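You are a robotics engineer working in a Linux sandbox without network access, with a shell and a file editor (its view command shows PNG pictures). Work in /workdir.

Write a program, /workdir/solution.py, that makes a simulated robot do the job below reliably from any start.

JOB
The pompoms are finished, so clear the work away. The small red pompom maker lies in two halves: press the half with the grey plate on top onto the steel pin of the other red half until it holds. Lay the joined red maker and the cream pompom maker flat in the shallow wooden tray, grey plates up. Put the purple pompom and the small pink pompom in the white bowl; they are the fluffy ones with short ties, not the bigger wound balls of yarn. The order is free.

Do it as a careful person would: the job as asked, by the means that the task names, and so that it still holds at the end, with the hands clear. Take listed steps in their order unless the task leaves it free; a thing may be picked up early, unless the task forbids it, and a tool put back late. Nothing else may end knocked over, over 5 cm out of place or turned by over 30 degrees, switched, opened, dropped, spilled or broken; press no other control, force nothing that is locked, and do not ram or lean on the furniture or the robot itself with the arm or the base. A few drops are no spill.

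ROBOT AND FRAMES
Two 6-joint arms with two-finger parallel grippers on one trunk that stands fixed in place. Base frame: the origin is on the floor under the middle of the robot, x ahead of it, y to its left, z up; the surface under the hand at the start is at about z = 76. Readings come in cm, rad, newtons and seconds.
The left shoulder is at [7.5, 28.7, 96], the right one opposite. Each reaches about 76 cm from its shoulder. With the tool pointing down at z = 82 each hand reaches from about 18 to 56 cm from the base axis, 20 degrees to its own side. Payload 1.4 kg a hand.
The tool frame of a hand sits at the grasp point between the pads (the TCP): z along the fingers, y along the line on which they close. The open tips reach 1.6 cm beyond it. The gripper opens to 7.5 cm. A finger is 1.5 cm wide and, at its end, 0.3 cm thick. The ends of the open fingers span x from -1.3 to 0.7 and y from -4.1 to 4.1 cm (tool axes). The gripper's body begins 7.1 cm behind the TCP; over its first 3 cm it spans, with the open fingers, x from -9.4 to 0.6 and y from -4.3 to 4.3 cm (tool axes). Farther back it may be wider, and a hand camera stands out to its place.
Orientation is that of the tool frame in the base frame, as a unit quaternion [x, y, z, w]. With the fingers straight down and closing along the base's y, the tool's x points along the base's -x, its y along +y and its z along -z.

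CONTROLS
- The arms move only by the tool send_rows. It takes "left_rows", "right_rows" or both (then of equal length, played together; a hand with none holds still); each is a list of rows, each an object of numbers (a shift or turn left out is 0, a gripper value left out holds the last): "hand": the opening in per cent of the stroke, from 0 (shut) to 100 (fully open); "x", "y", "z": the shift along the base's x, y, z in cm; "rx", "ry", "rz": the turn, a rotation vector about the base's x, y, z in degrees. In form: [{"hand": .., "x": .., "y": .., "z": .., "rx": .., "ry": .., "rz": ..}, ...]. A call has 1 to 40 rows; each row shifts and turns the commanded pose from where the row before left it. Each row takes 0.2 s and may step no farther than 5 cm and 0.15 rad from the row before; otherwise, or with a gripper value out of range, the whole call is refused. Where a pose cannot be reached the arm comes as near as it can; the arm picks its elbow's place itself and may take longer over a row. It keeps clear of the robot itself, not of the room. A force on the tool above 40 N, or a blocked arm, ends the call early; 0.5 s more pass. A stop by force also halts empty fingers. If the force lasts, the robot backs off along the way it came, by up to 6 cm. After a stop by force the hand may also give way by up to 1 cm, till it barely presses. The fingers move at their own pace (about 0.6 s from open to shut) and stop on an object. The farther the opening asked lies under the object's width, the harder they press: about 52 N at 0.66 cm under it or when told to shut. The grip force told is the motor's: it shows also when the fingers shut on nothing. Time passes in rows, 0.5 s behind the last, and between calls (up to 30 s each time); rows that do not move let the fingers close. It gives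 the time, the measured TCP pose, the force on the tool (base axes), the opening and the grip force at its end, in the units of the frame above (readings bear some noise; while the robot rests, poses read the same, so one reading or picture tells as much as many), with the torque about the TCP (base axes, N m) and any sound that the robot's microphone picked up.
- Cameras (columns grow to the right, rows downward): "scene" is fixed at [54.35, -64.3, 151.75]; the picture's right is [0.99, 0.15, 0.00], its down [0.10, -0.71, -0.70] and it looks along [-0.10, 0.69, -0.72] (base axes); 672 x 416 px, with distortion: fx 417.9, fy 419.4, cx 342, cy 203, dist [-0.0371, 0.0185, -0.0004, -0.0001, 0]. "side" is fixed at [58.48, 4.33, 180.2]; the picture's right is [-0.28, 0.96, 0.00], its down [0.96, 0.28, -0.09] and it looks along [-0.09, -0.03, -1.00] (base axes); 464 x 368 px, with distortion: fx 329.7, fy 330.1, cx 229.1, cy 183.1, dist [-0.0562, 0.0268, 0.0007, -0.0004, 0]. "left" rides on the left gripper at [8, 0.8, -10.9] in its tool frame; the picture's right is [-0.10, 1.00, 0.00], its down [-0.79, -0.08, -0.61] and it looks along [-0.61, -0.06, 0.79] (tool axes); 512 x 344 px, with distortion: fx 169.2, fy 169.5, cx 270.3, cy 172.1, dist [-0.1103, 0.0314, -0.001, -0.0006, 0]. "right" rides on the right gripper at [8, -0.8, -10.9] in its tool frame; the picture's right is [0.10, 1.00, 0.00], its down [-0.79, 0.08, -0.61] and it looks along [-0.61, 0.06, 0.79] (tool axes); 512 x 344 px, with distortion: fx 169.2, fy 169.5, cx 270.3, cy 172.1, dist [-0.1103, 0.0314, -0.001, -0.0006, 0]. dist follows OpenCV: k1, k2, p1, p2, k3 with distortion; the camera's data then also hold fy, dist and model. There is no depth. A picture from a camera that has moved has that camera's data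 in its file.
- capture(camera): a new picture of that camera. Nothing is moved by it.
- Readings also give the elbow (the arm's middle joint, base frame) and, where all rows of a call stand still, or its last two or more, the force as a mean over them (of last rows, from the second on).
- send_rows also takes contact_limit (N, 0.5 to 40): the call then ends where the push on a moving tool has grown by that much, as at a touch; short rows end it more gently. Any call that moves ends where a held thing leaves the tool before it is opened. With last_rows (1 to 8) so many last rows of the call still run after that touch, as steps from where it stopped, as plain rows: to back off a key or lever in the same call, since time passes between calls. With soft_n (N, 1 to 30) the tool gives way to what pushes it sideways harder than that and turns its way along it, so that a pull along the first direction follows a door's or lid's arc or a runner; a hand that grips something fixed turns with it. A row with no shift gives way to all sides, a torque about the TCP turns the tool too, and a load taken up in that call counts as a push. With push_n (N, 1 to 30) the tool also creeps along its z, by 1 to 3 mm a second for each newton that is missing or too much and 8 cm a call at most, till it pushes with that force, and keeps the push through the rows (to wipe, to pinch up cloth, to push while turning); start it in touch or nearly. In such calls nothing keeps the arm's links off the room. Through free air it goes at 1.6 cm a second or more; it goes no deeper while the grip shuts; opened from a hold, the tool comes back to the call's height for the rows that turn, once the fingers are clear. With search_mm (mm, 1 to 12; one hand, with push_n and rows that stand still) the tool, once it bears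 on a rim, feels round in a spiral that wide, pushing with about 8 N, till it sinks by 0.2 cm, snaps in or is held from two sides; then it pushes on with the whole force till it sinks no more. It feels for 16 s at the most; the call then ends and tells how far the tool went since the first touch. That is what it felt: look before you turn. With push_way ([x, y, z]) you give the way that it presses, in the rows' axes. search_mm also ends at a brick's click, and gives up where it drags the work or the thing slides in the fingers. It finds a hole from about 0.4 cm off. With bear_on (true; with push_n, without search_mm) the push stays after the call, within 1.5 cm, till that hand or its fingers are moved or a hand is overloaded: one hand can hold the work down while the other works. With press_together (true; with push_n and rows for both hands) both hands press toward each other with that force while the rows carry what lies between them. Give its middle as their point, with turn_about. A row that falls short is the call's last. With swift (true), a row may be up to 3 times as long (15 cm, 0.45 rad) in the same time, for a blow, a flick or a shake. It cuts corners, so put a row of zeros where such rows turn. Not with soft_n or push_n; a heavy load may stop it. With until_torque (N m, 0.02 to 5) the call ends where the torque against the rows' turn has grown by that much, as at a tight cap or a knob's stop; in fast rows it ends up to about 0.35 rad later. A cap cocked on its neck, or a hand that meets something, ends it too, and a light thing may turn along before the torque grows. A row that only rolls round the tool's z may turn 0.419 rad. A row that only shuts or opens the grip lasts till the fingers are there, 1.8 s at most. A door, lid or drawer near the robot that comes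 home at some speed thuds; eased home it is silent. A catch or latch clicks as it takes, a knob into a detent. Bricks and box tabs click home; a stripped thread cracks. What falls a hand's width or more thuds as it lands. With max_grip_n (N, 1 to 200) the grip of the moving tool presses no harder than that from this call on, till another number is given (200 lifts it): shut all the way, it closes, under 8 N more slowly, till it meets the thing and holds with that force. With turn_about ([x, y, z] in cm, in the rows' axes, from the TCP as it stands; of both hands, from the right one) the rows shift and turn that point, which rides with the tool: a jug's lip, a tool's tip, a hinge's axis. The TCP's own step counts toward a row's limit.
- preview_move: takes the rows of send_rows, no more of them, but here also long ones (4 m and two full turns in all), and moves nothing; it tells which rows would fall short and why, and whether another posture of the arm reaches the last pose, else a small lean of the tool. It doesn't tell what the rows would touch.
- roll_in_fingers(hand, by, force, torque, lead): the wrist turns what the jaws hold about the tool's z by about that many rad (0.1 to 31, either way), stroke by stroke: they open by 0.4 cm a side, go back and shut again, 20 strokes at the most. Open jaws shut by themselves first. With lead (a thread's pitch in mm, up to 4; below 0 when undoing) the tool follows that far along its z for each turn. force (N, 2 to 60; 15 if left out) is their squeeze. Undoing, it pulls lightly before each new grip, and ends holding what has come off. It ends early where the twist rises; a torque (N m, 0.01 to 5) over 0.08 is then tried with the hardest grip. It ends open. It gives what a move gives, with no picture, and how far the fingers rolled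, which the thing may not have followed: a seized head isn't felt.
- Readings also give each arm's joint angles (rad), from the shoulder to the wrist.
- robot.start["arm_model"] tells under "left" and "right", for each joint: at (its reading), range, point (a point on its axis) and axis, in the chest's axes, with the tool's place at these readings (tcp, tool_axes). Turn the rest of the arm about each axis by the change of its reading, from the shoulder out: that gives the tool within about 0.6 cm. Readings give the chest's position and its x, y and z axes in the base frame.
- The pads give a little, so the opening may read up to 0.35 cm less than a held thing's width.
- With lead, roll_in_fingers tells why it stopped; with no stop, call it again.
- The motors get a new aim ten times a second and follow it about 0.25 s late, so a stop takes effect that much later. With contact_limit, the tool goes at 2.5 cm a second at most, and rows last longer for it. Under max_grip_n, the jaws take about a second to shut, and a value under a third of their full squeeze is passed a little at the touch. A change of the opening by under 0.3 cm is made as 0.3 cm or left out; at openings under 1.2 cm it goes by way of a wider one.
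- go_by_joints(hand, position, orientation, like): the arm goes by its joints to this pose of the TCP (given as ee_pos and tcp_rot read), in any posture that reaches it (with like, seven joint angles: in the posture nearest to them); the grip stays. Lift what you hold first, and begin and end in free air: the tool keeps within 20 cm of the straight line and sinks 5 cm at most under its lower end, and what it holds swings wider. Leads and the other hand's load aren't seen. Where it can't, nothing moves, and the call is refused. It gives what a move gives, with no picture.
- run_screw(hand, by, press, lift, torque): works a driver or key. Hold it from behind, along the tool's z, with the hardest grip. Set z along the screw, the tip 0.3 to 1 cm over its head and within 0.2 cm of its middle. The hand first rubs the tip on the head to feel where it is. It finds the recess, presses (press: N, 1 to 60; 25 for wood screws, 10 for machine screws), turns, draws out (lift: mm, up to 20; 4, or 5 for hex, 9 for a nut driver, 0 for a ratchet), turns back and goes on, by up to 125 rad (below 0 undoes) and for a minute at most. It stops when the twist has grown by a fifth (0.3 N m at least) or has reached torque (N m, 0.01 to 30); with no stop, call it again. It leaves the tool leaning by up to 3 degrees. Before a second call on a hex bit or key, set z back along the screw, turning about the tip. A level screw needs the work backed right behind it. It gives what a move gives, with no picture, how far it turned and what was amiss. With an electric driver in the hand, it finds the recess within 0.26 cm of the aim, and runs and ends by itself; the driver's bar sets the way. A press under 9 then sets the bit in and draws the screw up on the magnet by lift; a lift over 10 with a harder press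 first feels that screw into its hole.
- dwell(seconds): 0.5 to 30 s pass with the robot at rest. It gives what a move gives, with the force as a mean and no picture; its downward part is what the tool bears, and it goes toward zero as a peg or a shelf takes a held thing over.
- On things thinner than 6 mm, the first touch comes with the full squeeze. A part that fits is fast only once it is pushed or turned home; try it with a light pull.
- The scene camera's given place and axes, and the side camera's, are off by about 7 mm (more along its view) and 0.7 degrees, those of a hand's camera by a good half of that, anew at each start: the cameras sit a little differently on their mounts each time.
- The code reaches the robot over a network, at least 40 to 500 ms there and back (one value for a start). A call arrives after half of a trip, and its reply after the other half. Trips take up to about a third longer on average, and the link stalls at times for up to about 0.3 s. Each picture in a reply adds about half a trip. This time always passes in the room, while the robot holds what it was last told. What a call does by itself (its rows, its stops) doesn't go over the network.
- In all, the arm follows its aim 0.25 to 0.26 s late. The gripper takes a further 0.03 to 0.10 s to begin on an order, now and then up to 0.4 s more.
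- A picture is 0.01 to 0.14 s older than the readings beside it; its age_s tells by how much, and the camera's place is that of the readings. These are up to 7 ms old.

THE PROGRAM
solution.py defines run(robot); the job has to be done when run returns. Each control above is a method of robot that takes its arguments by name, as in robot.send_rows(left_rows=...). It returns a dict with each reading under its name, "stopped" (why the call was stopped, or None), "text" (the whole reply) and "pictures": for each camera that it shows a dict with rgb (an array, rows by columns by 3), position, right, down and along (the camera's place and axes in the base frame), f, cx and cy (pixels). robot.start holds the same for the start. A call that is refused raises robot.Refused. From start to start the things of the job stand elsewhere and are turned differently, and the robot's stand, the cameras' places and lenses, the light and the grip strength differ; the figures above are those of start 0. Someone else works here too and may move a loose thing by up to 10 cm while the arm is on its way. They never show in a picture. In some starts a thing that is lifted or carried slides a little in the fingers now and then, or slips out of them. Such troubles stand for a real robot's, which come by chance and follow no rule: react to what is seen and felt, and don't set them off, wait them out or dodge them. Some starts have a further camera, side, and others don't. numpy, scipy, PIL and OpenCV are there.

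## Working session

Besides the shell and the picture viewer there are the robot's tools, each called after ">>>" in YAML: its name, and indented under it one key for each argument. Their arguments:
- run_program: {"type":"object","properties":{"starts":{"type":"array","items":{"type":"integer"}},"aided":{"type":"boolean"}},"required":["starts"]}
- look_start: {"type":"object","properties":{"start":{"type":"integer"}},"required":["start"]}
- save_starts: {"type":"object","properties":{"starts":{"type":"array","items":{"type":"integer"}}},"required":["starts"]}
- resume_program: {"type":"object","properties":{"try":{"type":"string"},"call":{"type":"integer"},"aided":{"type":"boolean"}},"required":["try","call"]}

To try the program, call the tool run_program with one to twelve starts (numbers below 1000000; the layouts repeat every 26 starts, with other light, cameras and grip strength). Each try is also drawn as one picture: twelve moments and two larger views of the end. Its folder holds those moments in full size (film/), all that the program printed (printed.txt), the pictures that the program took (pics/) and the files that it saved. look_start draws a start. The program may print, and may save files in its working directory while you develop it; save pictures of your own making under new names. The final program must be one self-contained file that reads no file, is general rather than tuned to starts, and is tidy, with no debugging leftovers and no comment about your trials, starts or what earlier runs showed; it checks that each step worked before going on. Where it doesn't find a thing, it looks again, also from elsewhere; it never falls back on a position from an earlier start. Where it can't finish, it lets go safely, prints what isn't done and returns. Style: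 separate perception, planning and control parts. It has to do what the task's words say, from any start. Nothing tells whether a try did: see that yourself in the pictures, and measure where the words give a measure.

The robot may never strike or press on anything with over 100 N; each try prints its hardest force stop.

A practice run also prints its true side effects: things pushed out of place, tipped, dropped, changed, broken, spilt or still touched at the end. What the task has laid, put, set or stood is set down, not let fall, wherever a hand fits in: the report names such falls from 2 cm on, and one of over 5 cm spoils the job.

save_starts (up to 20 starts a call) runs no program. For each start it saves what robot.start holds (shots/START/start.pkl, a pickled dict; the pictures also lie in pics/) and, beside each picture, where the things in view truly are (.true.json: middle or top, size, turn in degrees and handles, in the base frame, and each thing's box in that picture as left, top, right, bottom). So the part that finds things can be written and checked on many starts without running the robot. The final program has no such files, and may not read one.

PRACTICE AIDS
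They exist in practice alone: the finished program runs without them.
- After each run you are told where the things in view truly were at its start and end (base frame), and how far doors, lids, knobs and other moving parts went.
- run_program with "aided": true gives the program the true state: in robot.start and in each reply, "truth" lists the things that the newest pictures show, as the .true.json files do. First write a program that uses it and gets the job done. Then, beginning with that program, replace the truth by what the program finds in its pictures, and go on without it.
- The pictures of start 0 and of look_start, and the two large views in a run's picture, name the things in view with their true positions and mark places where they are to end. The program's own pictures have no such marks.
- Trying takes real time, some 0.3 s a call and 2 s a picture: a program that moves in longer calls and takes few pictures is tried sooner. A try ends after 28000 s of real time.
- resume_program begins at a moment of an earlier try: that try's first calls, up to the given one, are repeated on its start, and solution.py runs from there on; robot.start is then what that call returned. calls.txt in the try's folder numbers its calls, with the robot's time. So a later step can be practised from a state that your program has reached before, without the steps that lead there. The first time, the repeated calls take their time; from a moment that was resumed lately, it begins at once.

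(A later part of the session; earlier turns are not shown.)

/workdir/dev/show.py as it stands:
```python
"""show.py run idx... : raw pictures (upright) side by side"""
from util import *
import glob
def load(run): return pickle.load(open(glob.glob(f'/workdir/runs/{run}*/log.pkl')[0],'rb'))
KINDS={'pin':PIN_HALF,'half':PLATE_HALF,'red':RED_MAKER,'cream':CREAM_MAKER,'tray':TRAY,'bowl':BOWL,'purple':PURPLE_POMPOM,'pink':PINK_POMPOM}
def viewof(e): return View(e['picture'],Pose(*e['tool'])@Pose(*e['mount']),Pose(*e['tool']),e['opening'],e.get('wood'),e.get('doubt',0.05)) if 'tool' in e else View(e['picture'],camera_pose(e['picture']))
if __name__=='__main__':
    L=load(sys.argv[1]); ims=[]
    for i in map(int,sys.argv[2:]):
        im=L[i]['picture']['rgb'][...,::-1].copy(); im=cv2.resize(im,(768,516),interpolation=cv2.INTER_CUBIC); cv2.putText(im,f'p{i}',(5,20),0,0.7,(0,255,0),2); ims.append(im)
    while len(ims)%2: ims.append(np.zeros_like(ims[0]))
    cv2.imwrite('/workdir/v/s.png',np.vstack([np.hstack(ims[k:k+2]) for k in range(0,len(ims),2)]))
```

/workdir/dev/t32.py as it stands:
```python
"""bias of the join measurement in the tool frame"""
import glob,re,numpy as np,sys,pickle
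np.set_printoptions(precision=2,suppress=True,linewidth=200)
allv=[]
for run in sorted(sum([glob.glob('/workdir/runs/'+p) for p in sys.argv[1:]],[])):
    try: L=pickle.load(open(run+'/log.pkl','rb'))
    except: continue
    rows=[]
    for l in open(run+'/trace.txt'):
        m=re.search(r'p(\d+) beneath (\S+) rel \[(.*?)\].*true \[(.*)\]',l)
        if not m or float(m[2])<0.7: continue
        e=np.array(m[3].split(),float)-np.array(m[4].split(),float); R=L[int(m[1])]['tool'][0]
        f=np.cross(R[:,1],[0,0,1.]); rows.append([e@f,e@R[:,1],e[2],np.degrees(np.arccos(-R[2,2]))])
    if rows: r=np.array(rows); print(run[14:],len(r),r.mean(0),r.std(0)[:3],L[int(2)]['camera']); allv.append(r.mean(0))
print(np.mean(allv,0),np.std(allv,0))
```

>>> run_program:
  starts: [37,28,33,36,38,39]
  aided: true

```text
start 37: the program ran to its end; ended at 570 s after 359 calls; force stops 0; side effects: none; picture: runs/022_start37/film.png
truly, at the start (base frame, cm): pompom maker middle [38.3, -10.1, 76.8], turned 74.0 degrees; wooden tray top [41.1, 34.6, 76.3], turned 75.0 degrees; pompom middle [70.9, -5.2, 78.6]; bowl top [65.8, -23.9, 76.8], turned -84.0 degrees; pompom middle [58.3, 15.0, 78.0]; red second lower arch middle [37.6, -10.3, 77.1], turned to 0.0 degrees (shut 0.0, open 180.0); red first lower arch middle [39.0, -9.9, 77.1], turned to 0.0 degrees (shut 0.0, open 180.0); wooden tray middle [41.1, 34.6, 77.5], turned 75.0 degrees; red first upper arch middle [45.3, -17.3, 76.5], turned to 0.0 degrees (shut 0.0, open 180.0); pompom maker half middle [46.0, -17.0, 76.8], turned -90.0 degrees; red second upper arch middle [46.7, -16.7, 76.5], turned to 0.0 degrees (shut 0.0, open 180.0); index card middle [57.5, -60.5, 76.1], turned -87.0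 degrees; cream first upper arch middle [60.9, 0.7, 78.1], turned to 0.0 degrees (shut 0.0, open 180.0); pompom maker half middle [62.0, 1.0, 78.5], turned -90.0 degrees; cream first lower arch middle [60.9, 0.7, 77.2], turned to 0.0 degrees (shut 0.0, open 180.0)
truly, at the end (base frame, cm): wooden tray top [41.1, 34.6, 76.3], turned 75.0 degrees; pompom maker middle [39.3, 29.5, 77.2], turned 33.0 degrees; pompom middle [67.4, -23.8, 79.4]; bowl top [65.8, -23.9, 76.8], turned -84.0 degrees; pompom middle [62.5, -25.7, 80.4]; pompom maker half middle [42.6, 40.7, 78.9], turned -75.0 degrees; red first upper arch middle [42.1, 40.2, 78.6], turned to 0.0 degrees (shut 0.0, open 180.0); red second upper arch middle [43.2, 41.2, 78.6], turned to 0.0 degrees (shut 0.0, open 180.0); red first lower arch middle [42.0, 40.2, 77.5], turned to 0.0 degrees (shut 0.0, open 180.0); red second lower arch middle [43.2, 41.2, 77.5], turned to 0.0 degrees (shut 0.0, open 180.0); cream second upper arch middle [38.5, 30.3, 78.5], turned to 0.0 degrees (shut 0.0, open 180.0); pompom maker half middle [39.3, 29.5, 78.9], turned 33.0 degrees; wooden tray middle [41.1, 34.6, 77.5], turned 75.0 degrees; cream second lower arch middle [38.5, 30.3, 77.6], turned to 0.0 degrees (shut 0.0, open 180.0); cream first upper arch middle [40.2, 28.8, 78.5], turned to 0.0 degrees (shut 0.0, open 180.0); cream first lower arch middle [40.2, 28.8, 77.6], turned to 0.0 degrees (shut 0.0, open 180.0)
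truly, parts that move: red second lower arch turns from 0 (shut) to 180 (open) degrees: 0 at the start, 0 to 0 on the way, 0 at the end; red first lower arch turns from 0 (shut) to 180 (open) degrees: 0 at the start, 0 to 0 on the way, 0 at the end; red first upper arch turns from 0 (shut) to 180 (open) degrees: 0 at the start, 0 to 0 on the way, 0 at the end; red second upper arch turns from 0 (shut) to 180 (open) degrees: 0 at the start, 0 to 0 on the way, 0 at the end; cream first upper arch turns from 0 (shut) to 180 (open) degrees: 0 at the start, 0 to 0 on the way, 0 at the end; cream first lower arch turns from 0 (shut) to 180 (open) degrees: 0 at the start, 0 to 0 on the way, 0 at the end; orange first upper arch turns from 0 (shut) to 180 (open) degrees: 0 at the start, 0 to 0 on the way, 0 at the end; orange first lower arch turns from 0 (shut) to 180 (open) degrees: 0 at the start, 0 to 0 on the way, 0 at the end
Done: both makers lie in the tray and both pompoms in the bowl.
calls 359 pictures 49 time 570.1 cpu 43

start 28: the program ran to its end; ended at 534 s after 323 calls; force stops 0; side effects: none; picture: runs/022_start28/film.png
truly, at the start (base frame, cm): pompom maker middle [32.4, -11.5, 76.8], turned -81.0 degrees; wooden tray top [32.1, 7.7, 76.3], turned -10.0 degrees; pompom middle [60.9, -10.2, 78.6]; bowl top [57.4, -28.2, 76.8], turned 143.0 degrees; pompom middle [48.3, 10.0, 78.0]; wooden tray middle [32.1, 7.7, 77.5], turned -10.0 degrees; red first lower arch middle [31.8, -12.0, 77.1], turned to 0.0 degrees (shut 0.0, open 180.0); pompom maker half middle [36.0, -22.0, 76.8], turned -90.0 degrees; red second lower arch middle [33.0, -11.1, 77.1], turned to 0.0 degrees (shut 0.0, open 180.0); red first upper arch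 middle [35.3, -22.4, 76.5], turned to 0.0 degrees (shut 0.0, open 180.0); red second upper arch middle [36.7, -21.7, 76.5], turned to 0.0 degrees (shut 0.0, open 180.0); cream first upper arch middle [50.9, -4.3, 78.1], turned to 0.0 degrees (shut 0.0, open 180.0); pompom maker half middle [52.0, -4.0, 78.5], turned -90.0 degrees; pompom tie middle [53.0, 7.3, 76.4]; cream first lower arch middle [50.9, -4.3, 77.2], turned to 0.0 degrees (shut 0.0, open 180.0); cream second upper arch middle [53.1, -3.7, 78.1], turned to 0.0 degrees (shut 0.0, open 180.0)
truly, at the end (base frame, cm): pompom maker middle [26.1, 8.9, 77.2], turned 137.0 degrees; wooden tray top [32.1, 7.7, 76.3], turned -10.0 degrees; pompom middle [59.4, -28.3, 79.6]; bowl top [57.4, -28.2, 76.8], turned 143.0 degrees; pompom middle [54.1, -28.4, 80.0]; orange first upper arch middle [49.9, 40.4, 78.1], turned to 0.0 degrees (shut 0.0, open 180.0); orange first lower arch middle [49.9, 40.4, 77.2], turned to 0.0 degrees (shut 0.0, open 180.0); pompom maker half middle [51.5, 40.5, 78.5], turned -98.0 degrees; comb middle [47.5, 58.0, 76.2], turned -82.0 degrees; pompom maker middle [51.5, 40.5, 76.8], turned -98.0 degrees; orange second upper arch middle [53.1, 40.6, 78.1], turned to -0.0 degrees (shut 0.0, open 180.0); orange second lower arch middle [53.1, 40.6, 77.2], turned to -0.0 degrees (shut 0.0, open 180.0); index card middle [47.5, -65.5, 76.1], turned -87.0 degrees; red second upper arch middle [26.3, 9.6, 78.6], turned to 0.0 degrees (shut 0.0, open 180.0); pompom maker half middle [26.1, 8.9, 78.9], turned -40.0 degrees; red first lower arch middle [26.3, 9.6, 77.5], turned to 0.0 degrees (shut 0.0, open 180.0)
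truly, parts that move: red first lower arch turns from 0 (shut) to 180 (open) degrees: 0 at the start, 0 to 0 on the way, 0 at the end; red second lower arch turns from 0 (shut) to 180 (open) degrees: 0 at the start, 0 to 0 on the way, 0 at the end; red first upper arch turns from 0 (shut) to 180 (open) degrees: 0 at the start, 0 to 0 on the way, 0 at the end; red second upper arch turns from 0 (shut) to 180 (open) degrees: 0 at the start, 0 to 0 on the way, 0 at the end; cream first upper arch turns from 0 (shut) to 180 (open) degrees: 0 at the start, 0 to 0 on the way, 0 at the end; cream first lower arch turns from 0 (shut) to 180 (open) degrees: 0 at the start, 0 to 0 on the way, 0 at the end; cream second upper arch turns from 0 (shut) to 180 (open) degrees: 0 at the start, 0 to 0 on the way, 0 at the end; orange first upper arch turns from 0 (shut) to 180 (open) degrees: 0 at the start, 0 to 0 on the way, 0 at the end
Done: both makers lie in the tray and both pompoms in the bowl.
calls 323 pictures 44 time 533.8 cpu 46

start 33: the program ran to its end; ended at 655 s after 395 calls; force stops 0; side effects: none; picture: runs/022_start33/film.png
truly, at the start (base frame, cm): pompom maker middle [51.0, -17.0, 76.8], turned 7.0 degrees; wooden tray top [33.9, 25.7, 76.3], turned -46.0 degrees; pompom middle [65.9, -10.2, 78.6]; bowl top [58.9, -32.2, 76.8], turned 99.0 degrees; pompom middle [53.3, 10.0, 78.0]; wooden tray middle [33.9, 25.7, 77.5], turned -46.0 degrees; pompom maker half middle [41.0, -22.0, 76.8], turned -90.0 degrees; red first upper arch middle [40.3, -22.4, 76.5], turned to 0.0 degrees (shut 0.0, open 180.0); pompom tie middle [58.0, 7.3, 76.4]; cream first upper arch middle [55.9, -4.3, 78.1], turned to 0.0 degrees (shut 0.0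, open 180.0); pompom maker half middle [57.0, -4.0, 78.5], turned -90.0 degrees; cream first lower arch middle [55.9, -4.3, 77.2], turned to 0.0 degrees (shut 0.0, open 180.0); red second upper arch middle [41.7, -21.7, 76.5], turned to 0.0 degrees (shut 0.0, open 180.0); index card middle [52.5, -65.5, 76.1], turned -87.0 degrees; cream second upper arch middle [58.1, -3.7, 78.1], turned to 0.0 degrees (shut 0.0, open 180.0); cream second lower arch middle [58.1, -3.7, 77.2], turned to 0.0 degrees (shut 0.0, open 180.0)
truly, at the end (base frame, cm): wooden tray top [33.9, 25.7, 76.3], turned -46.0 degrees; pompom middle [60.5, -32.0, 79.6]; bowl top [58.9, -32.2, 76.8], turned 99.0 degrees; pompom middle [55.4, -32.5, 80.1]; pompom maker half middle [30.3, 30.3, 78.9], turned 72.0 degrees; red second upper arch middle [29.5, 30.2, 78.6], turned to 0.0 degrees (shut 0.0, open 180.0); red first upper arch middle [31.0, 30.4, 78.6], turned to 0.0 degrees (shut 0.0, open 180.0); red first lower arch middle [29.5, 30.1, 77.5], turned to 0.0 degrees (shut 0.0, open 180.0); red second lower arch middle [31.0, 30.5, 77.5], turned to 0.0 degrees (shut 0.0, open 180.0); wooden tray middle [33.9, 25.7, 77.5], turned -46.0 degrees; cream first upper arch middle [37.4, 22.4, 78.5], turned to 0.0 degrees (shut 0.0, open 180.0); pompom maker half middle [38.5, 22.1, 78.9], turned -120.0 degrees; cream first lower arch middle [37.4, 22.4, 77.6], turned to 0.0 degrees (shut 0.0, open 180.0); cream second upper arch middle [39.6, 21.9, 78.5], turned to 0.0 degrees (shut 0.0, open 180.0); cream second lower arch middle [39.6, 21.9, 77.6], turned to 0.0 degrees (shut 0.0, open 180.0); orange first upper arch middle [54.9, 40.4, 78.1], turned to 0.0 degrees (shut 0.0, open 180.0)
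truly, parts that move: red first upper arch turns from 0 (shut) to 180 (open) degrees: 0 at the start, 0 to 0 on the way, 0 at the end; cream first upper arch turns from 0 (shut) to 180 (open) degrees: 0 at the start, 0 to 0 on the way, 0 at the end; cream first lower arch turns from 0 (shut) to 180 (open) degrees: 0 at the start, 0 to 0 on the way, 0 at the end; red second upper arch turns from 0 (shut) to 180 (open) degrees: 0 at the start, 0 to 0 on the way, 0 at the end; cream second upper arch turns from 0 (shut) to 180 (open) degrees: 0 at the start, 0 to 0 on the way, 0 at the end; cream second lower arch turns from 0 (shut) to 180 (open) degrees: 0 at the start, 0 to 0 on the way, 0 at the end; orange first upper arch turns from 0 (shut) to 180 (open) degrees: 0 at the start, 0 to 0 on the way, 0 at the end; orange first lower arch turns from 0 (shut) to 180 (open) degrees: 0 at the start, 0 to 0 on the way, 0 at the end
Done: both makers lie in the tray and both pompoms in the bowl.
calls 395 pictures 55 time 655.2 cpu 65

start 36: the program ran to its end; ended at 586 s after 434 calls; force stops 0; side effects: none; picture: runs/022_start36/film.png
truly, at the start (base frame, cm): pompom maker middle [53.1, -10.5, 76.8], turned 178.0 degrees; wooden tray top [34.1, 21.5, 76.3], turned 41.0 degrees; pompom middle [65.9, -5.2, 78.6]; bowl top [67.9, -23.7, 76.8], turned -26.0 degrees; pompom middle [53.3, 15.0, 78.0]; wooden tray middle [34.1, 21.5, 77.5], turned 41.0 degrees; pompom maker half middle [41.0, -17.0, 76.8], turned -90.0 degrees; cream first upper arch middle [55.9, 0.7, 78.1], turned to 0.0 degrees (shut 0.0, open 180.0); red first upper arch middle [40.3, -17.4, 76.5], turned to 0.0 degrees (shut 0.0, open 180.0); red second upper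 arch middle [41.7, -16.7, 76.5], turned to 0.0 degrees (shut 0.0, open 180.0); index card middle [52.5, -60.5, 76.1], turned -87.0 degrees; pompom maker half middle [57.0, 1.0, 78.5], turned -90.0 degrees; cream first lower arch middle [55.9, 0.7, 77.2], turned to 0.0 degrees (shut 0.0, open 180.0); cream second upper arch middle [58.1, 1.3, 78.1], turned to 0.0 degrees (shut 0.0, open 180.0); red first lower arch middle [52.8, -9.8, 77.1], turned to 0.0 degrees (shut 0.0, open 180.0); pompom tie middle [58.0, 12.3, 76.4]
truly, at the end (base frame, cm): wooden tray top [34.1, 21.5, 76.3], turned 41.0 degrees; pompom middle [69.6, -23.2, 79.7]; bowl top [67.9, -23.7, 76.8], turned -26.0 degrees; pompom middle [64.5, -24.4, 79.7]; pompom maker half middle [38.6, 25.3, 78.9], turned 70.0 degrees; red second upper arch middle [37.8, 25.2, 78.6], turned to 0.0 degrees (shut 0.0, open 180.0); red first upper arch middle [39.3, 25.4, 78.6], turned to 0.0 degrees (shut 0.0, open 180.0); red first lower arch middle [37.8, 25.2, 77.5], turned to 0.0 degrees (shut 0.0, open 180.0); red second lower arch middle [39.3, 25.4, 77.5], turned to 0.0 degrees (shut 0.0, open 180.0); pompom maker half middle [30.4, 18.8, 78.9], turned -80.0 degrees; cream second upper arch middle [31.4, 19.3, 78.5], turned to 0.0 degrees (shut 0.0, open 180.0); wooden tray middle [34.1, 21.5, 77.5], turned 41.0 degrees; cream first upper arch middle [29.3, 18.3, 78.5], turned to 0.0 degrees (shut 0.0, open 180.0); cream second lower arch middle [31.4, 19.3, 77.6], turned to 0.0 degrees (shut 0.0, open 180.0); cream first lower arch middle [29.3, 18.3, 77.6], turned to 0.0 degrees (shut 0.0, open 180.0); orange first upper arch middle [54.9, 45.4, 78.1], turned to 0.0 degrees (shut 0.0, open 180.0)
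truly, parts that move: cream first upper arch turns from 0 (shut) to 180 (open) degrees: 0 at the start, 0 to 0 on the way, 0 at the end; red first upper arch turns from 0 (shut) to 180 (open) degrees: 0 at the start, 0 to 0 on the way, 0 at the end; red second upper arch turns from 0 (shut) to 180 (open) degrees: 0 at the start, 0 to 0 on the way, 0 at the end; cream first lower arch turns from 0 (shut) to 180 (open) degrees: 0 at the start, 0 to 0 on the way, 0 at the end; cream second upper arch turns from 0 (shut) to 180 (open) degrees: 0 at the start, 0 to 0 on the way, 0 at the end; red first lower arch turns from 0 (shut) to 180 (open) degrees: 0 at the start, 0 to 0 on the way, 0 at the end; orange first upper arch turns from 0 (shut) to 180 (open) degrees: 0 at the start, 0 to 0 on the way, 0 at the end; orange first lower arch turns from 0 (shut) to 180 (open) degrees: 0 at the start, 0 to 0 on the way, 0 at the end
Done: both makers lie in the tray and both pompoms in the bowl.
calls 434 pictures 59 time 586.1 cpu 63

start 38: the program ran to its end; ended at 499 s after 350 calls; force stops 0; side effects: none; picture: runs/022_start38/film.png
truly, at the start (base frame, cm): pompom maker middle [37.2, -10.0, 76.8], turned 32.0 degrees; wooden tray top [39.0, 24.6, 76.3], turned 155.0 degrees; pompom maker middle [62.0, -4.0, 76.8], turned -90.0 degrees; pompom middle [70.9, -10.2, 78.6]; bowl top [68.0, -31.3, 76.8], turned -121.0 degrees; pompom middle [58.3, 10.0, 78.0]; red second lower arch middle [36.5, -9.6, 77.1], turned to 0.0 degrees (shut 0.0, open 180.0); red first lower arch middle [37.8, -10.4, 77.1], turned to 0.0 degrees (shut 0.0, open 180.0); pompom maker half middle [46.0, -22.0, 76.8], turned -90.0 degrees; red first upper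 arch middle [45.3, -22.4, 76.5], turned to 0.0 degrees (shut 0.0, open 180.0); red second upper arch middle [46.7, -21.7, 76.5], turned to 0.0 degrees (shut 0.0, open 180.0); wooden tray middle [39.0, 24.6, 77.5], turned 155.0 degrees; cream first upper arch middle [60.9, -4.3, 78.1], turned to 0.0 degrees (shut 0.0, open 180.0); pompom maker half middle [62.0, -4.0, 78.5], turned -90.0 degrees; cream first lower arch middle [60.9, -4.3, 77.2], turned to 0.0 degrees (shut 0.0, open 180.0); cream second upper arch middle [63.1, -3.7, 78.1], turned to 0.0 degrees (shut 0.0, open 180.0)
truly, at the end (base frame, cm): pompom maker middle [33.8, 27.3, 77.2], turned -106.0 degrees; wooden tray top [39.0, 24.6, 76.3], turned 155.0 degrees; pompom maker middle [44.8, 22.3, 77.2], turned -115.0 degrees; pompom middle [69.1, -31.4, 79.6]; bowl top [68.0, -31.3, 76.8], turned -121.0 degrees; pompom middle [64.0, -31.5, 80.6]; pompom maker half middle [33.8, 27.3, 78.9], turned -115.0 degrees; red first upper arch middle [33.0, 27.3, 78.6], turned to 0.0 degrees (shut 0.0, open 180.0); red second upper arch middle [34.6, 27.3, 78.6], turned to 0.0 degrees (shut 0.0, open 180.0); red first lower arch middle [33.1, 27.2, 77.5], turned to 0.0 degrees (shut 0.0, open 180.0); red second lower arch middle [34.5, 27.5, 77.5], turned to 0.0 degrees (shut 0.0, open 180.0); wooden tray middle [39.0, 24.6, 77.5], turned 155.0 degrees; cream first upper arch middle [43.7, 22.5, 78.5], turned to 0.0 degrees (shut 0.0, open 180.0); pompom maker half middle [44.8, 22.3, 78.9], turned -115.0 degrees; cream first lower arch middle [43.7, 22.5, 77.6], turned to 0.0 degrees (shut 0.0, open 180.0); cream second upper arch middle [46.0, 22.2, 78.5], turned to 0.0 degrees (shut 0.0, open 180.0)
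truly, parts that move: red second lower arch turns from 0 (shut) to 180 (open) degrees: 0 at the start, 0 to 0 on the way, 0 at the end; red first lower arch turns from 0 (shut) to 180 (open) degrees: 0 at the start, 0 to 0 on the way, 0 at the end; red first upper arch turns from 0 (shut) to 180 (open) degrees: 0 at the start, 0 to 0 on the way, 0 at the end; red second upper arch turns from 0 (shut) to 180 (open) degrees: 0 at the start, 0 to 0 on the way, 0 at the end; cream first upper arch turns from 0 (shut) to 180 (open) degrees: 0 at the start, 0 to 0 on the way, 0 at the end; cream first lower arch turns from 0 (shut) to 180 (open) degrees: 0 at the start, 0 to 0 on the way, 0 at the end; cream second upper arch turns from 0 (shut) to 180 (open) degrees: 0 at the start, 0 to 0 on the way, 0 at the end; orange first upper arch turns from 0 (shut) to 180 (open) degrees: 0 at the start, 0 to 0 on the way, 0 at the end
Done: both makers lie in the tray and both pompoms in the bowl.
calls 350 pictures 48 time 499.1 cpu 48

start 39: the program ran to its end; ended at 572 s after 321 calls; force stops 0; side effects: none; picture: runs/022_start39/film.png
truly, at the start (base frame, cm): pompom maker middle [37.6, -3.6, 76.8], turned 134.0 degrees; wooden tray top [37.8, 13.5, 76.3], turned 11.0 degrees; pompom middle [70.9, -5.2, 78.6]; bowl top [59.0, -19.0, 76.8], turned 100.0 degrees; pompom middle [58.3, 15.0, 78.0]; wooden tray middle [37.8, 13.5, 77.5], turned 11.0 degrees; red second lower arch middle [37.4, -4.3, 77.1], turned to 0.0 degrees (shut 0.0, open 180.0); red first lower arch middle [37.8, -2.9, 77.1], turned to 0.0 degrees (shut 0.0, open 180.0); pompom maker half middle [46.0, -17.0, 76.8], turned -90.0 degrees; red first upper arch middle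 [45.3, -17.4, 76.5], turned to 0.0 degrees (shut 0.0, open 180.0); red second upper arch middle [46.7, -16.7, 76.5], turned to 0.0 degrees (shut 0.0, open 180.0); cereal bowl middle [59.0, -19.0, 79.4], turned 100.0 degrees; cream first upper arch middle [60.9, 0.7, 78.1], turned to 0.0 degrees (shut 0.0, open 180.0); pompom maker half middle [62.0, 1.0, 78.5], turned -90.0 degrees; cream first lower arch middle [60.9, 0.7, 77.2], turned to 0.0 degrees (shut 0.0, open 180.0); pompom tie middle [63.0, 12.3, 76.4]
truly, at the end (base frame, cm): wooden tray top [37.8, 13.5, 76.3], turned 11.0 degrees; pompom middle [60.8, -20.1, 79.7]; bowl top [59.0, -19.0, 76.8], turned 100.0 degrees; pompom middle [56.1, -17.9, 79.4]; red second upper arch middle [32.6, 13.8, 78.6], turned to 0.0 degrees (shut 0.0, open 180.0); pompom maker half middle [32.5, 13.0, 78.9], turned -34.0 degrees; red second lower arch middle [32.5, 13.8, 77.5], turned to 0.0 degrees (shut 0.0, open 180.0); red first upper arch middle [32.4, 12.3, 78.6], turned to 0.0 degrees (shut 0.0, open 180.0); red first lower arch middle [32.5, 12.3, 77.5], turned to 0.0 degrees (shut 0.0, open 180.0); wooden tray middle [37.8, 13.5, 77.5], turned 11.0 degrees; orange first upper arch middle [59.9, 45.4, 78.1], turned to 0.0 degrees (shut 0.0, open 180.0); orange first lower arch middle [59.9, 45.4, 77.2], turned to 0.0 degrees (shut 0.0, open 180.0); pompom maker half middle [44.6, 14.4, 78.9], turned -75.0 degrees; pompom maker half middle [61.5, 45.5, 78.5], turned -98.0 degrees; cream first upper arch middle [43.6, 13.8, 78.5], turned to 0.0 degrees (shut 0.0, open 180.0); cream second upper arch middle [45.5, 15.0, 78.5], turned to 0.0 degrees (shut 0.0, open 180.0)
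truly, parts that move: red second lower arch turns from 0 (shut) to 180 (open) degrees: 0 at the start, 0 to 0 on the way, 0 at the end; red first lower arch turns from 0 (shut) to 180 (open) degrees: 0 at the start, 0 to 0 on the way, 0 at the end; red first upper arch turns from 0 (shut) to 180 (open) degrees: 0 at the start, 0 to 0 on the way, 0 at the end; red second upper arch turns from 0 (shut) to 180 (open) degrees: 0 at the start, 0 to 0 on the way, 0 at the end; cream first upper arch turns from 0 (shut) to 180 (open) degrees: 0 at the start, 0 to 0 on the way, 0 at the end; cream first lower arch turns from 0 (shut) to 180 (open) degrees: 0 at the start, 0 to 0 on the way, 0 at the end; cream second upper arch turns from 0 (shut) to 180 (open) degrees: 0 at the start, 0 to 0 on the way, 0 at the end; orange first upper arch turns from 0 (shut) to 180 (open) degrees: 0 at the start, 0 to 0 on the way, 0 at the end
Done: both makers lie in the tray and both pompoms in the bowl.
calls 321 pictures 41 time 571.8 cpu 45
```

```bash
cd /workdir; for r in runs/022*; do echo $r; grep "beneath\|threaded\|pressed\|SETBACK" $r/trace.txt | cut -c1-140; done; cd dev; python3 t32.py '022*'
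```

```text
runs/022_start28
   #41 p6 beneath 0.87 rel [-0.04  0.    2.95] tilt [0.1 0.2] toolz 81.08 true [ 0.  -0.1  3.3] tilt 2
   #56 p7 beneath 0.80 rel [0.01 0.   1.49] tilt [0.3 0.1] toolz 79.49 true [0.  0.  1.8] tilt 2
   #56 threaded True [-0.    0.02  1.49]
   #60 pressed snap=True z 79.42
runs/022_start33
   #94 p13 beneath 0.60 rel [-0.11  0.01  3.02] tilt [ 0.  -0.1] toolz 80.99 true [-0.2  0.1  3.2] tilt 1
   #109 p14 beneath 0.48 rel [-0.01 -0.03  1.54] tilt [ 0. -0.] toolz 79.53 true [0.  0.  1.8] tilt 1
   #109 threaded True [-0.02 -0.02  1.54]
   #116 pressed snap=True z 79.44
runs/022_start36
   #102 p13 beneath 0.77 rel [-0.12  0.11  3.08] tilt [-0.1  0. ] toolz 81.16 true [-0.2  0.   3.3] tilt 2
   #109 p14 beneath 0.80 rel [-0.14  0.07  2.98] tilt [ 0.  -0.1] toolz 81.03 true [-0.2  0.   3.2] tilt 2
   #113 p15 beneath 0.75 rel [0.01 0.04 3.02] tilt [-0.1 -0.1] toolz 81.08 true [0.  0.  3.2] tilt 2
   #128 p16 beneath 0.66 rel [-0.29 -0.43  3.06] tilt [-0.1  0.1] toolz 81.09 true [-0.2 -0.5  3.1] tilt 1
   #134 p17 beneath 0.86 rel [ 0.08 -0.03  3.25] tilt [ 0.1 -0.1] toolz 81.33 true [ 0.1 -0.1  3.4] tilt 2
   #154 p18 beneath 0.68 rel [-0.06  0.01  1.67] tilt [-0. -0.] toolz 79.64 true [ 0.  -0.1  1.8] tilt 2
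   #154 threaded True [-0.05  0.05  1.67]
   #161 pressed snap=True z 79.51
runs/022_start37
   #40 p6 beneath 0.94 rel [-0.3   0.34  2.79] tilt [ 0.2 -0. ] toolz 80.77 true [-0.3  0.3  3. ] tilt 2
   #47 p7 beneath 0.92 rel [ 0.01 -0.13  2.86] tilt [-0.1 -0. ] toolz 80.85 true [ 0.1 -0.2  3.1] tilt 2
   #53 p8 beneath 0.92 rel [ 0.02 -0.05  3.01] tilt [ 0. -0.] toolz 81.00 true [ 0.1 -0.1  3.2] tilt 2
   #72 p9 beneath 0.92 rel [-0.   -0.02  1.55] tilt [ 0.  -0.1] toolz 79.41 true [0.  0.  1.8] tilt 1
   #72 threaded True [-0.02 -0.01  1.55]
   #77 pressed snap=True z 79.47
runs/022_start38
   #42 p6 beneath 0.77 rel [-0.15  0.12  3.15] tilt [-0.  -0.2] toolz 80.81 true [-0.1  0.2  3.2] tilt 1
   #47 p7 beneath 0.76 rel [-0.03  0.18  3.07] tilt [-0.2 -0.1] toolz 80.77 true [0.  0.2 3.1] tilt 1
   #49 p8 beneath 0.81 rel [0.05 0.03 3.03] tilt [-0.1 -0. ] toolz 80.74 true [0.1 0.1 3.1] tilt 1
   #65 p9 beneath 0.68 rel [-0.08 -0.03  1.65] tilt [0. 0.] toolz 79.35 true [0.  0.  1.8] tilt 1
   #65 threaded True [-0.09  0.01  1.65]
   #71 pressed snap=True z 79.32
runs/022_start39
   #47 p6 beneath 0.77 rel [0.28 0.3  2.92] tilt [0.4 0.3] toolz 81.08 true [0.2 0.4 3.2] tilt 2
   #54 p7 beneath 0.62 rel [-0.08  0.11  2.84] tilt [0.1 0.1] toolz 81.13 true [-0.1  0.2  3.1] tilt 2
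   #58 p8 beneath 0.63 rel [-0.02 -0.    2.82] tilt [0.2 0.3] toolz 81.18 true [-0.1  0.1  3.1] tilt 2
   #78 p9 beneath 0.65 rel [0.04 0.07 1.44] tilt [0.  0.4] toolz 79.57 true [0.  0.1 1.8] tilt 1
   #78 threaded True [-0.03  0.08  1.44]
   #85 pressed snap=True z 79.66
022_start28 2 [ 0.05  0.   -0.33  0.44] [0.05 0.01 0.02] right
022_start36 4 [ 0.07  0.04 -0.19  1.4 ] [0.04 0.02 0.03] right
022_start37 4 [ 0.02  0.05 -0.22  0.86] [0.02 0.05 0.02] right
022_start38 3 [-0.07 -0.03 -0.05  0.91] [0.02 0.02 0.02] right
022_start39 1 [ 0.12 -0.05 -0.28  0.48] [0. 0. 0.] right
[ 0.04  0.   -0.22  0.82] [0.06 0.04 0.1  0.35]
```

```bash
cd /workdir; ls; wc -l src/*.py; ls runs | tail -12; grep -n "0.45" src/*.py
```

```text
dev
pics
runs
shots
solution.py
src
start0
truth.py
v
   93 src/a_geometry.py
  213 src/b_shapes.py
  672 src/c_perception.py
  450 src/d_planning.py
  200 src/e_control.py
  357 src/f_job.py
 1985 total
020_start33
020_start34
020_start35
020_start36
020_start37
021_start10
022_start28
022_start33
022_start36
022_start37
022_start38
022_start39
src/b_shapes.py:157:    least_score: float = 0.45
src/b_shapes.py:179:                  radius=2.28, height=1.6, half_length=4.4, grip_height=0.6, grip_depth=0.45)
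src/c_perception.py:506:        if match.score > max(best.score + gain, 0.45):
src/d_planning.py:197:            if abs(askew) < 0.45 + 0.5 * lean]
src/f_job.py:209:        if match.score < 0.45:
src/f_job.py:231:            if lift < JOINED_LIFT + 0.15 and self.measure_join(arm) < 0.45:
```

```bash
cd /workdir; cat src/f_job.py
```

```text
# ========================================================================================================= the job

MAKER_GRIP, POMPOM_GRIP, PRESS = 60.0, 8.0, 34.0
MOST_ATTEMPTS = 9
PIN_AIMS = [(0.0, 0.0), (0.0, 0.0), (0.2, 0.0), (-0.2, 0.0), (0.0, 0.2), (0.0, -0.2)]


def is_near(pose, other):
    return length(pose.pos - other.pos) < 3.0 and length(rotation_vector(pose.rot @ other.rot.T)) < 0.3


class Job:
    def __init__(self, robot):
        self.robot = robot
        self.arms = {side: Arm(robot, side) for side in SIDES}
        self.reaches = {side: arm.reach for side, arm in self.arms.items()}
        self.cameras = [name for name in ("scene", "side") if name in robot.start["pictures"]]
        self.scene = Scene([reach.base for reach in self.reaches.values()])
        self.world = self.scene.world
        self.attempts = Counter()
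        self.grasp, self.shunned = None, []

    def use(self, side):
        """The arm of this side, with the other one out of its way."""
        for other in SIDES:
            if other != side:
                self.arms[other].park(self.world)
        return self.arms.get(side)

    # ---- looking

    def survey(self, needed):
        """Look over the table with the arms out of the way; seek with the hands what is needed and does not show."""
        self.use(None)
        missing = self.scene.survey({name: self.robot.capture(camera=name)["pictures"][name] for name in self.cameras})
        for kind in needed:
            if kind in missing:
                self.seek(kind)

    def visit(self, place):
        side, tool = plan_look(self.reaches, self.world, place)
        arm = self.use(side)
        arm.travel(tool, self.world)
        return arm

    def seek(self, kind):
        """Look for a thing in its home, where it last was, and then all over the table."""
        if kind in HOMES and self.check(kind):
            return
        for place in ([self.world[kind].pos] if kind in self.world else []) + LOOKOUTS:
            if self.scene.discover(self.visit(place).look(), kind):
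                return
        if kind is PIN_HALF:
            self.scene.merge_halves(self.world[PLATE_HALF], joined=False)
            raise Setback("the pin half can only lie under the other one")
        if kind is RED_MAKER:
            self.scene.part_halves(self.world[kind])
        raise Setback(f"the {kind.name} is not to be seen")

    def watch(self, arm):
        """A picture from the hand, in which any load is checked, and the parts of it that the load hides."""
        view, kind = arm.look(), arm.load
        if not kind:
            return view, ()
        if not arm.grips(kind):
            raise Setback(f"the {kind.name} is not in the hand")
        if kind.form == "maker":
            arm.hold = find_hold(view, kind, arm.hold)
        return view, cover(view, kind, arm.load_pose)

    def sight(self, arm, kind):
        """Find the thing from close by, level the hand by it, and correct the places of its neighbours."""
        view, hidden = self.watch(arm)
        sighting = self.scene.sight(view, kind, hidden)
        if sighting is None:
            return None
        if is_half_only(kind, sighting.pose, TABLE_Z):
            self.scene.part_halves(sighting.pose.shifted(JOINED_LIFT * UP))
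            raise Setback("the red halves have come apart")
        self.scene.correct(kind, sighting.pose)
        if kind.form != "pompom":
            view.level(sighting.turn)
            arm.level(sighting.turn)
        self.scene.sight_neighbours(view, (kind, arm.load), hidden)
        return view

    def inspect(self, arm, kind):
        """The view in which the hand has found the thing; if need be, from a step back."""
        view, spot = self.sight(arm, kind), arm.pose
        if view is None:
            arm.travel(spot.shifted(3.0 * UP - 7.0 * arm.forward), self.world)
            view = self.sight(arm, kind)
            if view is None:
                self.scene.doubt(kind)
                raise Setback(f"the {kind.name} is not where it was seen")
            arm.travel(spot, self.world)
        return view

    def check(self, *kinds):
        """Look down into the home of these things, and tell whether they all lie there as they should."""
        home = HOMES[kinds[0]]
        view = self.inspect(self.visit(self.world[home].pos), home)
        for kind in kinds:
            self.scene.take_stock(view, kind)
        if any(kind not in self.scene.things for kind in kinds):
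            raise Setback("the red halves have come apart")
        return all(kind in self.scene.stowed for kind in kinds)

    # ---- taking and putting

    def hover_over(self, errand):
        """Bring a hand over the thing, planning anew after each close look till it is where the plan wants it."""
        kind, arm = errand.kind, None
        for _ in range(5):
            transfer = errand.plan(self.reaches, self.world, self.shunned, arm and arm.pose.shifted(-HOVER * UP))
            if transfer.side is None:
                break
            self.grasp = self.world[kind] @ transfer.hold
            hover = self.grasp.shifted(HOVER * UP)
            if arm is self.arms[transfer.side] and is_near(arm.pose, hover):
                return arm, transfer.hold
            arm = self.use(transfer.side)
            arm.open()
            arm.travel(hover, self.world)
            self.inspect(arm, kind)
        raise Setback(f"there is no good way to take the {kind.name}")

    def close_in(self, errand):
        """Bring an open hand close over the thing, and give the arm and the pose to which it has to sink."""
        kind = errand.kind
        arm, hold = self.hover_over(errand)
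        for _ in range(3):
            expected = self.world[kind]
            arm.approach((expected @ hold).shifted((2 * kind.grip_height + 0.5) * UP), leeway=0.5)
            self.inspect(arm, kind)
            if apart(self.world[kind], expected) > 1.8 or abs(wrap(self.world[kind].yaw - expected.yaw)) > 0.3:
                raise Setback(f"the {kind.name} has moved")
            if apart(self.world[kind], expected) < 0.3:
                break
        grasp = self.world[kind] @ hold
        arm.approach(grasp.shifted((arm.pose.pos[2] - grasp.pos[2]) * UP), tolerance=0.2)
        return arm, grasp

    def take(self, errand):
        kind = errand.kind
        arm, grasp = self.close_in(errand)
        if arm.lower(grasp):
            arm.relax()
        arm.shut(MAKER_GRIP if kind.form == "maker" else POMPOM_GRIP)
        if not arm.grips(kind):
            raise Setback(f"the fingers have missed the {kind.name}")
        arm.load, arm.hold = kind, self.world[kind].inverse() @ arm.pose
        arm.rise(2.3)
        self.watch(arm)
        return arm

    def carry(self, arm, errand):
        """Bring the load over its berth, planning anew after each close look, and give the placement."""
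        for visit in range(5):
            berths = errand.berths(self.world)
            placement = plan_placement(arm.reach, self.world, arm.load, arm.hold, berths, arm.pose if visit else None)
            if placement.tool is None:
                break
            top = self.world[berths.host](berths.host.height * UP)[2] if berths.host else TABLE_Z
            hover = placement.tool.shifted((top + 1.8 - placement.berth.pos[2]) * UP)
            if berths.host is PIN_HALF:
                hover = hover.shifted(3.5 * np.cross(hover.rot[:, 1], UP))
            if visit and is_near(arm.pose, hover):
                return placement
            arm.travel(hover, self.world)
            if berths.host:
                self.inspect(arm, berths.host)
            else:
                self.watch(arm)
        raise Setback(f"there is no good way to put the {arm.load.name} down")

    def let_go(self, arm):
        kind, pose = arm.load, arm.load_pose
        self.scene.place(kind, Pose.flat(*(pose(kind.middle) - kind.middle), pose.yaw))
        arm.relax()
        arm.open(loose_opening(kind))
        arm.rise(HOVER)
        arm.open()

    def put(self, arm, errand):
        """Set the load down in its berth. A maker is lowered till it is borne, and not left on anything higher."""
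        for _ in range(3):
            berth = self.carry(arm, errand)
            tool, hold = berth.tool, arm.hold
            above = tool.shifted((arm.pose.pos[2] - tool.pos[2]) * UP)
            arm.approach(above, tolerance=0.35)
            arm.lower(tool.shifted(1.5 * UP), step=0.8)
            if errand.kind.form == "maker":
                self.watch(arm)
                tool = tool @ hold.inverse() @ arm.hold
            arm.lower(tool.shifted(-1.5 * (errand.kind.form == "maker") * UP))
            if errand.taker or arm.pose.pos[2] < tool.pos[2] + (1.2 if errand.kind.form == "maker" else 2.5):
                return self.let_go(arm)
            arm.rise(above.pos[2] - arm.pose.pos[2])
        raise Setback(f"something is in the way of the {errand.kind.name}")

    # ---- joining

    def measure_join(self, arm, aim=(0.0, 0.0)):
        """How far the held half is off its aim, which is given from the pin of the half beneath it."""
        match = find_beneath(self.watch(arm)[0], self.world[PIN_HALF], arm.load_pose)
        if match.score < 0.45:
            raise Setback("the pin half does not show under the hand")
        self.world[PIN_HALF] = Pose.flat(*match.pose.pos, match.pose.yaw)
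        return apart(self.world[PIN_HALF] @ Pose.flat(*aim, 0), arm.load_pose)

    def over_pin(self, arm, aim, height):
        """The tool pose that has the held half in line with the pin half, so high above it."""
        pin = self.world[PIN_HALF]
        yaw = np.pi * round(wrap(arm.load_pose.yaw - pin.yaw) / np.pi)
        return pin @ Pose.flat(*aim, height, yaw) @ arm.hold

    def thread(self, arm):
        """Lower the held half on to the pin till that has gone in. Where it stays on the tip or beside it, aim anew."""
        arm.approach(self.over_pin(arm, PIN_AIMS[0], PIN_TOP + 1.7), tolerance=0.2, leeway=0.5)
        for aim in PIN_AIMS:
            arm.lower(self.over_pin(arm, aim, PIN_TOP + 0.5))
            for _ in range(5):
                if self.measure_join(arm, aim) < 0.12:
                    break
                arm.approach(self.over_pin(arm, aim, PIN_TOP + 0.5), tolerance=0.08, leeway=0.3)
            arm.lower(self.over_pin(arm, aim, 0.0), step=0.2)
            lift = arm.load_pose.pos[2] - self.world[PIN_HALF].pos[2]
            if lift < JOINED_LIFT + 0.15 and self.measure_join(arm) < 0.45:
                return
            arm.rise(PIN_TOP + 0.7 - lift)
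        raise Setback("the pin does not go in")

    def join(self, arm, errand):
        """Press the held half on to the pin, and lift both if they snap together. Else leave them, to be pressed."""
        self.carry(arm, errand)
        arm.heard_snap = False
        self.thread(arm)
        arm.press_down(PRESS)
        pin = self.world[PIN_HALF]
        arm.load, arm.hold = RED_MAKER, Pose.flat(0, 0, JOINED_LIFT) @ arm.hold
        self.scene.merge_halves(pin, joined=arm.heard_snap)
        if not self.scene.joined:
            self.let_go(arm)
            raise Setback("the halves have not snapped together")
        arm.rise(2.5)
        arm.approach(arm.pose.shifted(3.5 * arm.forward), tolerance=0.5, leeway=0.6)
        if is_left_behind(self.watch(arm)[0], pin, arm.load_pose):
            arm.load, arm.hold = PLATE_HALF, Pose.flat(0, 0, -JOINED_LIFT) @ arm.hold
            self.scene.part_halves(arm.load_pose)
            self.scene.place(PIN_HALF, pin)
            raise Setback("the halves do not hold together")

    def press_home(self):
        """Press on the upper half's plate with the shut fingertips. If twice nothing snaps, it was home already."""
        arm, touch = self.close_in(Press())
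        arm.shut(MAKER_GRIP)
        arm.heard_snap = False
        if not arm.lower(touch.shifted(-1.2 * UP)):
            raise Setback("the fingertips have missed the plate")
        arm.press_down(PRESS)
        self.attempts[Press] += 1
        self.scene.joined = arm.heard_snap or self.attempts[Press] > 1
        arm.rise(HOVER)
        arm.open()

    # ---- the whole

    def choose(self, kind):
        """The next errand for this thing. Where there seems to be none, look closely and think again."""
        for _ in range(2):
            errand = choose_errand(self.reaches, self.world, kind, self.scene.bareness, self.shunned)
            if errand:
                return errand
            self.inspect(self.visit(self.world[kind].pos), kind)
        raise Setback(f"the {kind.name} is out of reach")

    def advance(self, kind):
        """Take one thing a step on: to its goal, or to where that can be reached from."""
        self.survey([TRAY, PLATE_HALF, PIN_HALF] if kind is PLATE_HALF else [HOMES[kind], kind])
        if kind is RED_MAKER and not self.scene.joined:
            return self.press_home()
        if kind in self.scene.stowed or self.scene.seems_home(kind) and self.check(kind):
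            return
        errand = self.choose(kind)
        arm = self.take(errand)
        if errand.kind is PLATE_HALF and not errand.taker:
            self.join(arm, errand)
            errand = choose_onward(self.reaches, arm.side, self.world, RED_MAKER, arm.hold, self.scene.bareness)
        self.put(arm, errand)
        if not errand.taker and not self.check(errand.kind):
            raise Setback(f"the {errand.kind.name} does not lie in the {HOMES[errand.kind].name}")

    def recover(self, arm):
        """Set down what the hand still holds, and lift it clear."""
        with suppress(Setback):
            if arm.load:
                self.watch(arm)
                self.put(arm, Errand(arm.load, arm.reach, self.scene.bareness))
        with suppress(Setback):
            if arm.load and arm.opening > EMPTY_OPENING:
                arm.lower(arm.pose.shifted((TABLE_Z - 1.0 - arm.load_pose.pos[2]) * UP), step=0.6)
            if arm.load:
                self.let_go(arm)
        with suppress(Setback):
            arm.relax()
            if arm.pose.pos[2] < TABLE_Z + HOVER:
                arm.open(min(FULL_OPENING, arm.opening + 2.0))
                arm.rise(HOVER)
            arm.open()

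    def attempt(self, step, *arguments):
        """Run a step. After a setback, free the hands and shun the grasp that led to it."""
        self.grasp = None
        try:
            step(*arguments)
        except Setback as setback:
            print(f"Looking again: {setback}.")
            self.shunned += [self.grasp] if self.grasp else []
            for arm in self.arms.values():
                self.recover(arm)

    def review(self):
        """Look whether all that was put away still lies there."""
        self.survey([])
        for home in (TRAY, BOWL):
            if self.scene.contents(home):
                self.check(*self.scene.contents(home))

    def open_tasks(self):
        return [kind for kind in self.scene.loose if kind is not PIN_HALF and self.attempts[kind] < MOST_ATTEMPTS]

    def work(self):
        while self.open_tasks():
            kind = self.open_tasks()[0]
            self.attempts[kind] += 1
            self.attempt(self.advance, kind)
            if not self.open_tasks():
                self.attempt(self.review)
        self.attempt(self.use, None)

    def report(self):
        for kind in self.scene.loose:
            if kind is PLATE_HALF:
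                print("Not done: the red halves are not joined and not in the tray.")
            elif kind in HOMES:
                print(f"Not done: the {kind.name} is not in the {HOMES[kind].name}.")
        if not self.scene.loose:
            print("Done: both makers lie in the tray and both pompoms in the bowl.")


def run(robot):
    job = Job(robot)
    job.work()
    job.report()
```

```bash
cd /workdir; cat dev/t36.py | head -60; ls runs/022_start33 runs/022_start33/pics | head -80; grep -n "beneath\|join" runs/022_start33/trace.txt | head -20
```

```text
"""overlay of join pictures: t36.py run idx..."""
from show import *
L=load(sys.argv[1]); ims=[]
for i in map(int,sys.argv[2:]):
    e=L[i]; v=viewof(e); plate=v.tool@Pose(*e['hold']).inverse(); pin0=Pose(*e['world']['pin'])
    m=find_beneath(v,pin0,plate)
    pl=fit_outline(v,PLATE_HALF.shape,plate,near_prior(plate,0.08,0.4),(4,3,2,2,2)); pl0=fit_outline(v,PLATE_HALF.shape,plate,None,())
    R=v.tool.rot; B=np.array([np.cross(R[:,1],UP),R[:,1],UP])
    print(i,'score',round(m.score,2),'pin',m.pose.pos,'tilt',np.degrees(m.pose.normal[:2]),'plate refit %.2f/%.2f'%(pl.score,pl0.score),B@(pl.pose.pos-plate.pos),np.degrees(B[:2]@pl.pose.normal),np.degrees(B[:2]@plate.normal), 'true pin',e['truth']['pin'].get('centre'), 'half',e['truth']['half'].get('centre'))
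    im=overlay(v,[(PLATE_HALF.shape,plate,()),(PIN_HALF.shape,m.pose,cover(v,PLATE_HALF,plate))],n=520); cv2.putText(im,f'p{i}',(5,20),0,0.7,(0,255,0),2); ims.append(im)
while len(ims)%3: ims.append(np.zeros_like(ims[0]))
cv2.imwrite('/workdir/v/s.png',np.vstack([np.hstack(ims[k:k+3]) for k in range(0,len(ims),3)]))
runs/022_start33:
calls.txt
film
film.png
log.pkl
moves.txt
pics
printed.txt
solution.py
trace.txt

runs/022_start33/pics:
000_left.json
000_left.png
000_right.json
000_right.png
000_scene.json
000_scene.png
000_side.json
000_side.png
003_scene.json
003_scene.png
004_side.json
004_side.png
007_right.json
007_right.png
013_right.json
013_right.png
040_right.json
040_right.png
042_right.json
042_right.png
048_right.json
048_right.png
070_scene.json
070_scene.png
071_side.json
071_side.png
074_right.json
074_right.png
079_right.json
079_right.png
099_right.json
099_right.png
102_right.json
102_right.png
114_right.json
114_right.png
131_right.json
131_right.png
143_right.json
143_right.png
146_right.json
146_right.png
148_right.json
148_right.png
171_scene.json
171_scene.png
172_side.json
172_side.png
176_left.json
176_left.png
180_left.json
180_left.png
182_left.json
182_left.png
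210_left.json
210_left.png
213_left.json
213_left.png
220_left.json
220_left.png
234_left.json
234_left.png
237_scene.json
237_scene.png
238_side.json
238_side.png
242_right.json
242_right.png
20:   #94 p13 beneath 0.60 rel [-0.11  0.01  3.02] tilt [ 0.  -0.1] toolz 80.99 true [-0.2  0.1  3.2] tilt 1
22:   #109 p14 beneath 0.48 rel [-0.01 -0.03  1.54] tilt [ 0. -0.] toolz 79.53 true [0.  0.  1.8] tilt 1
```

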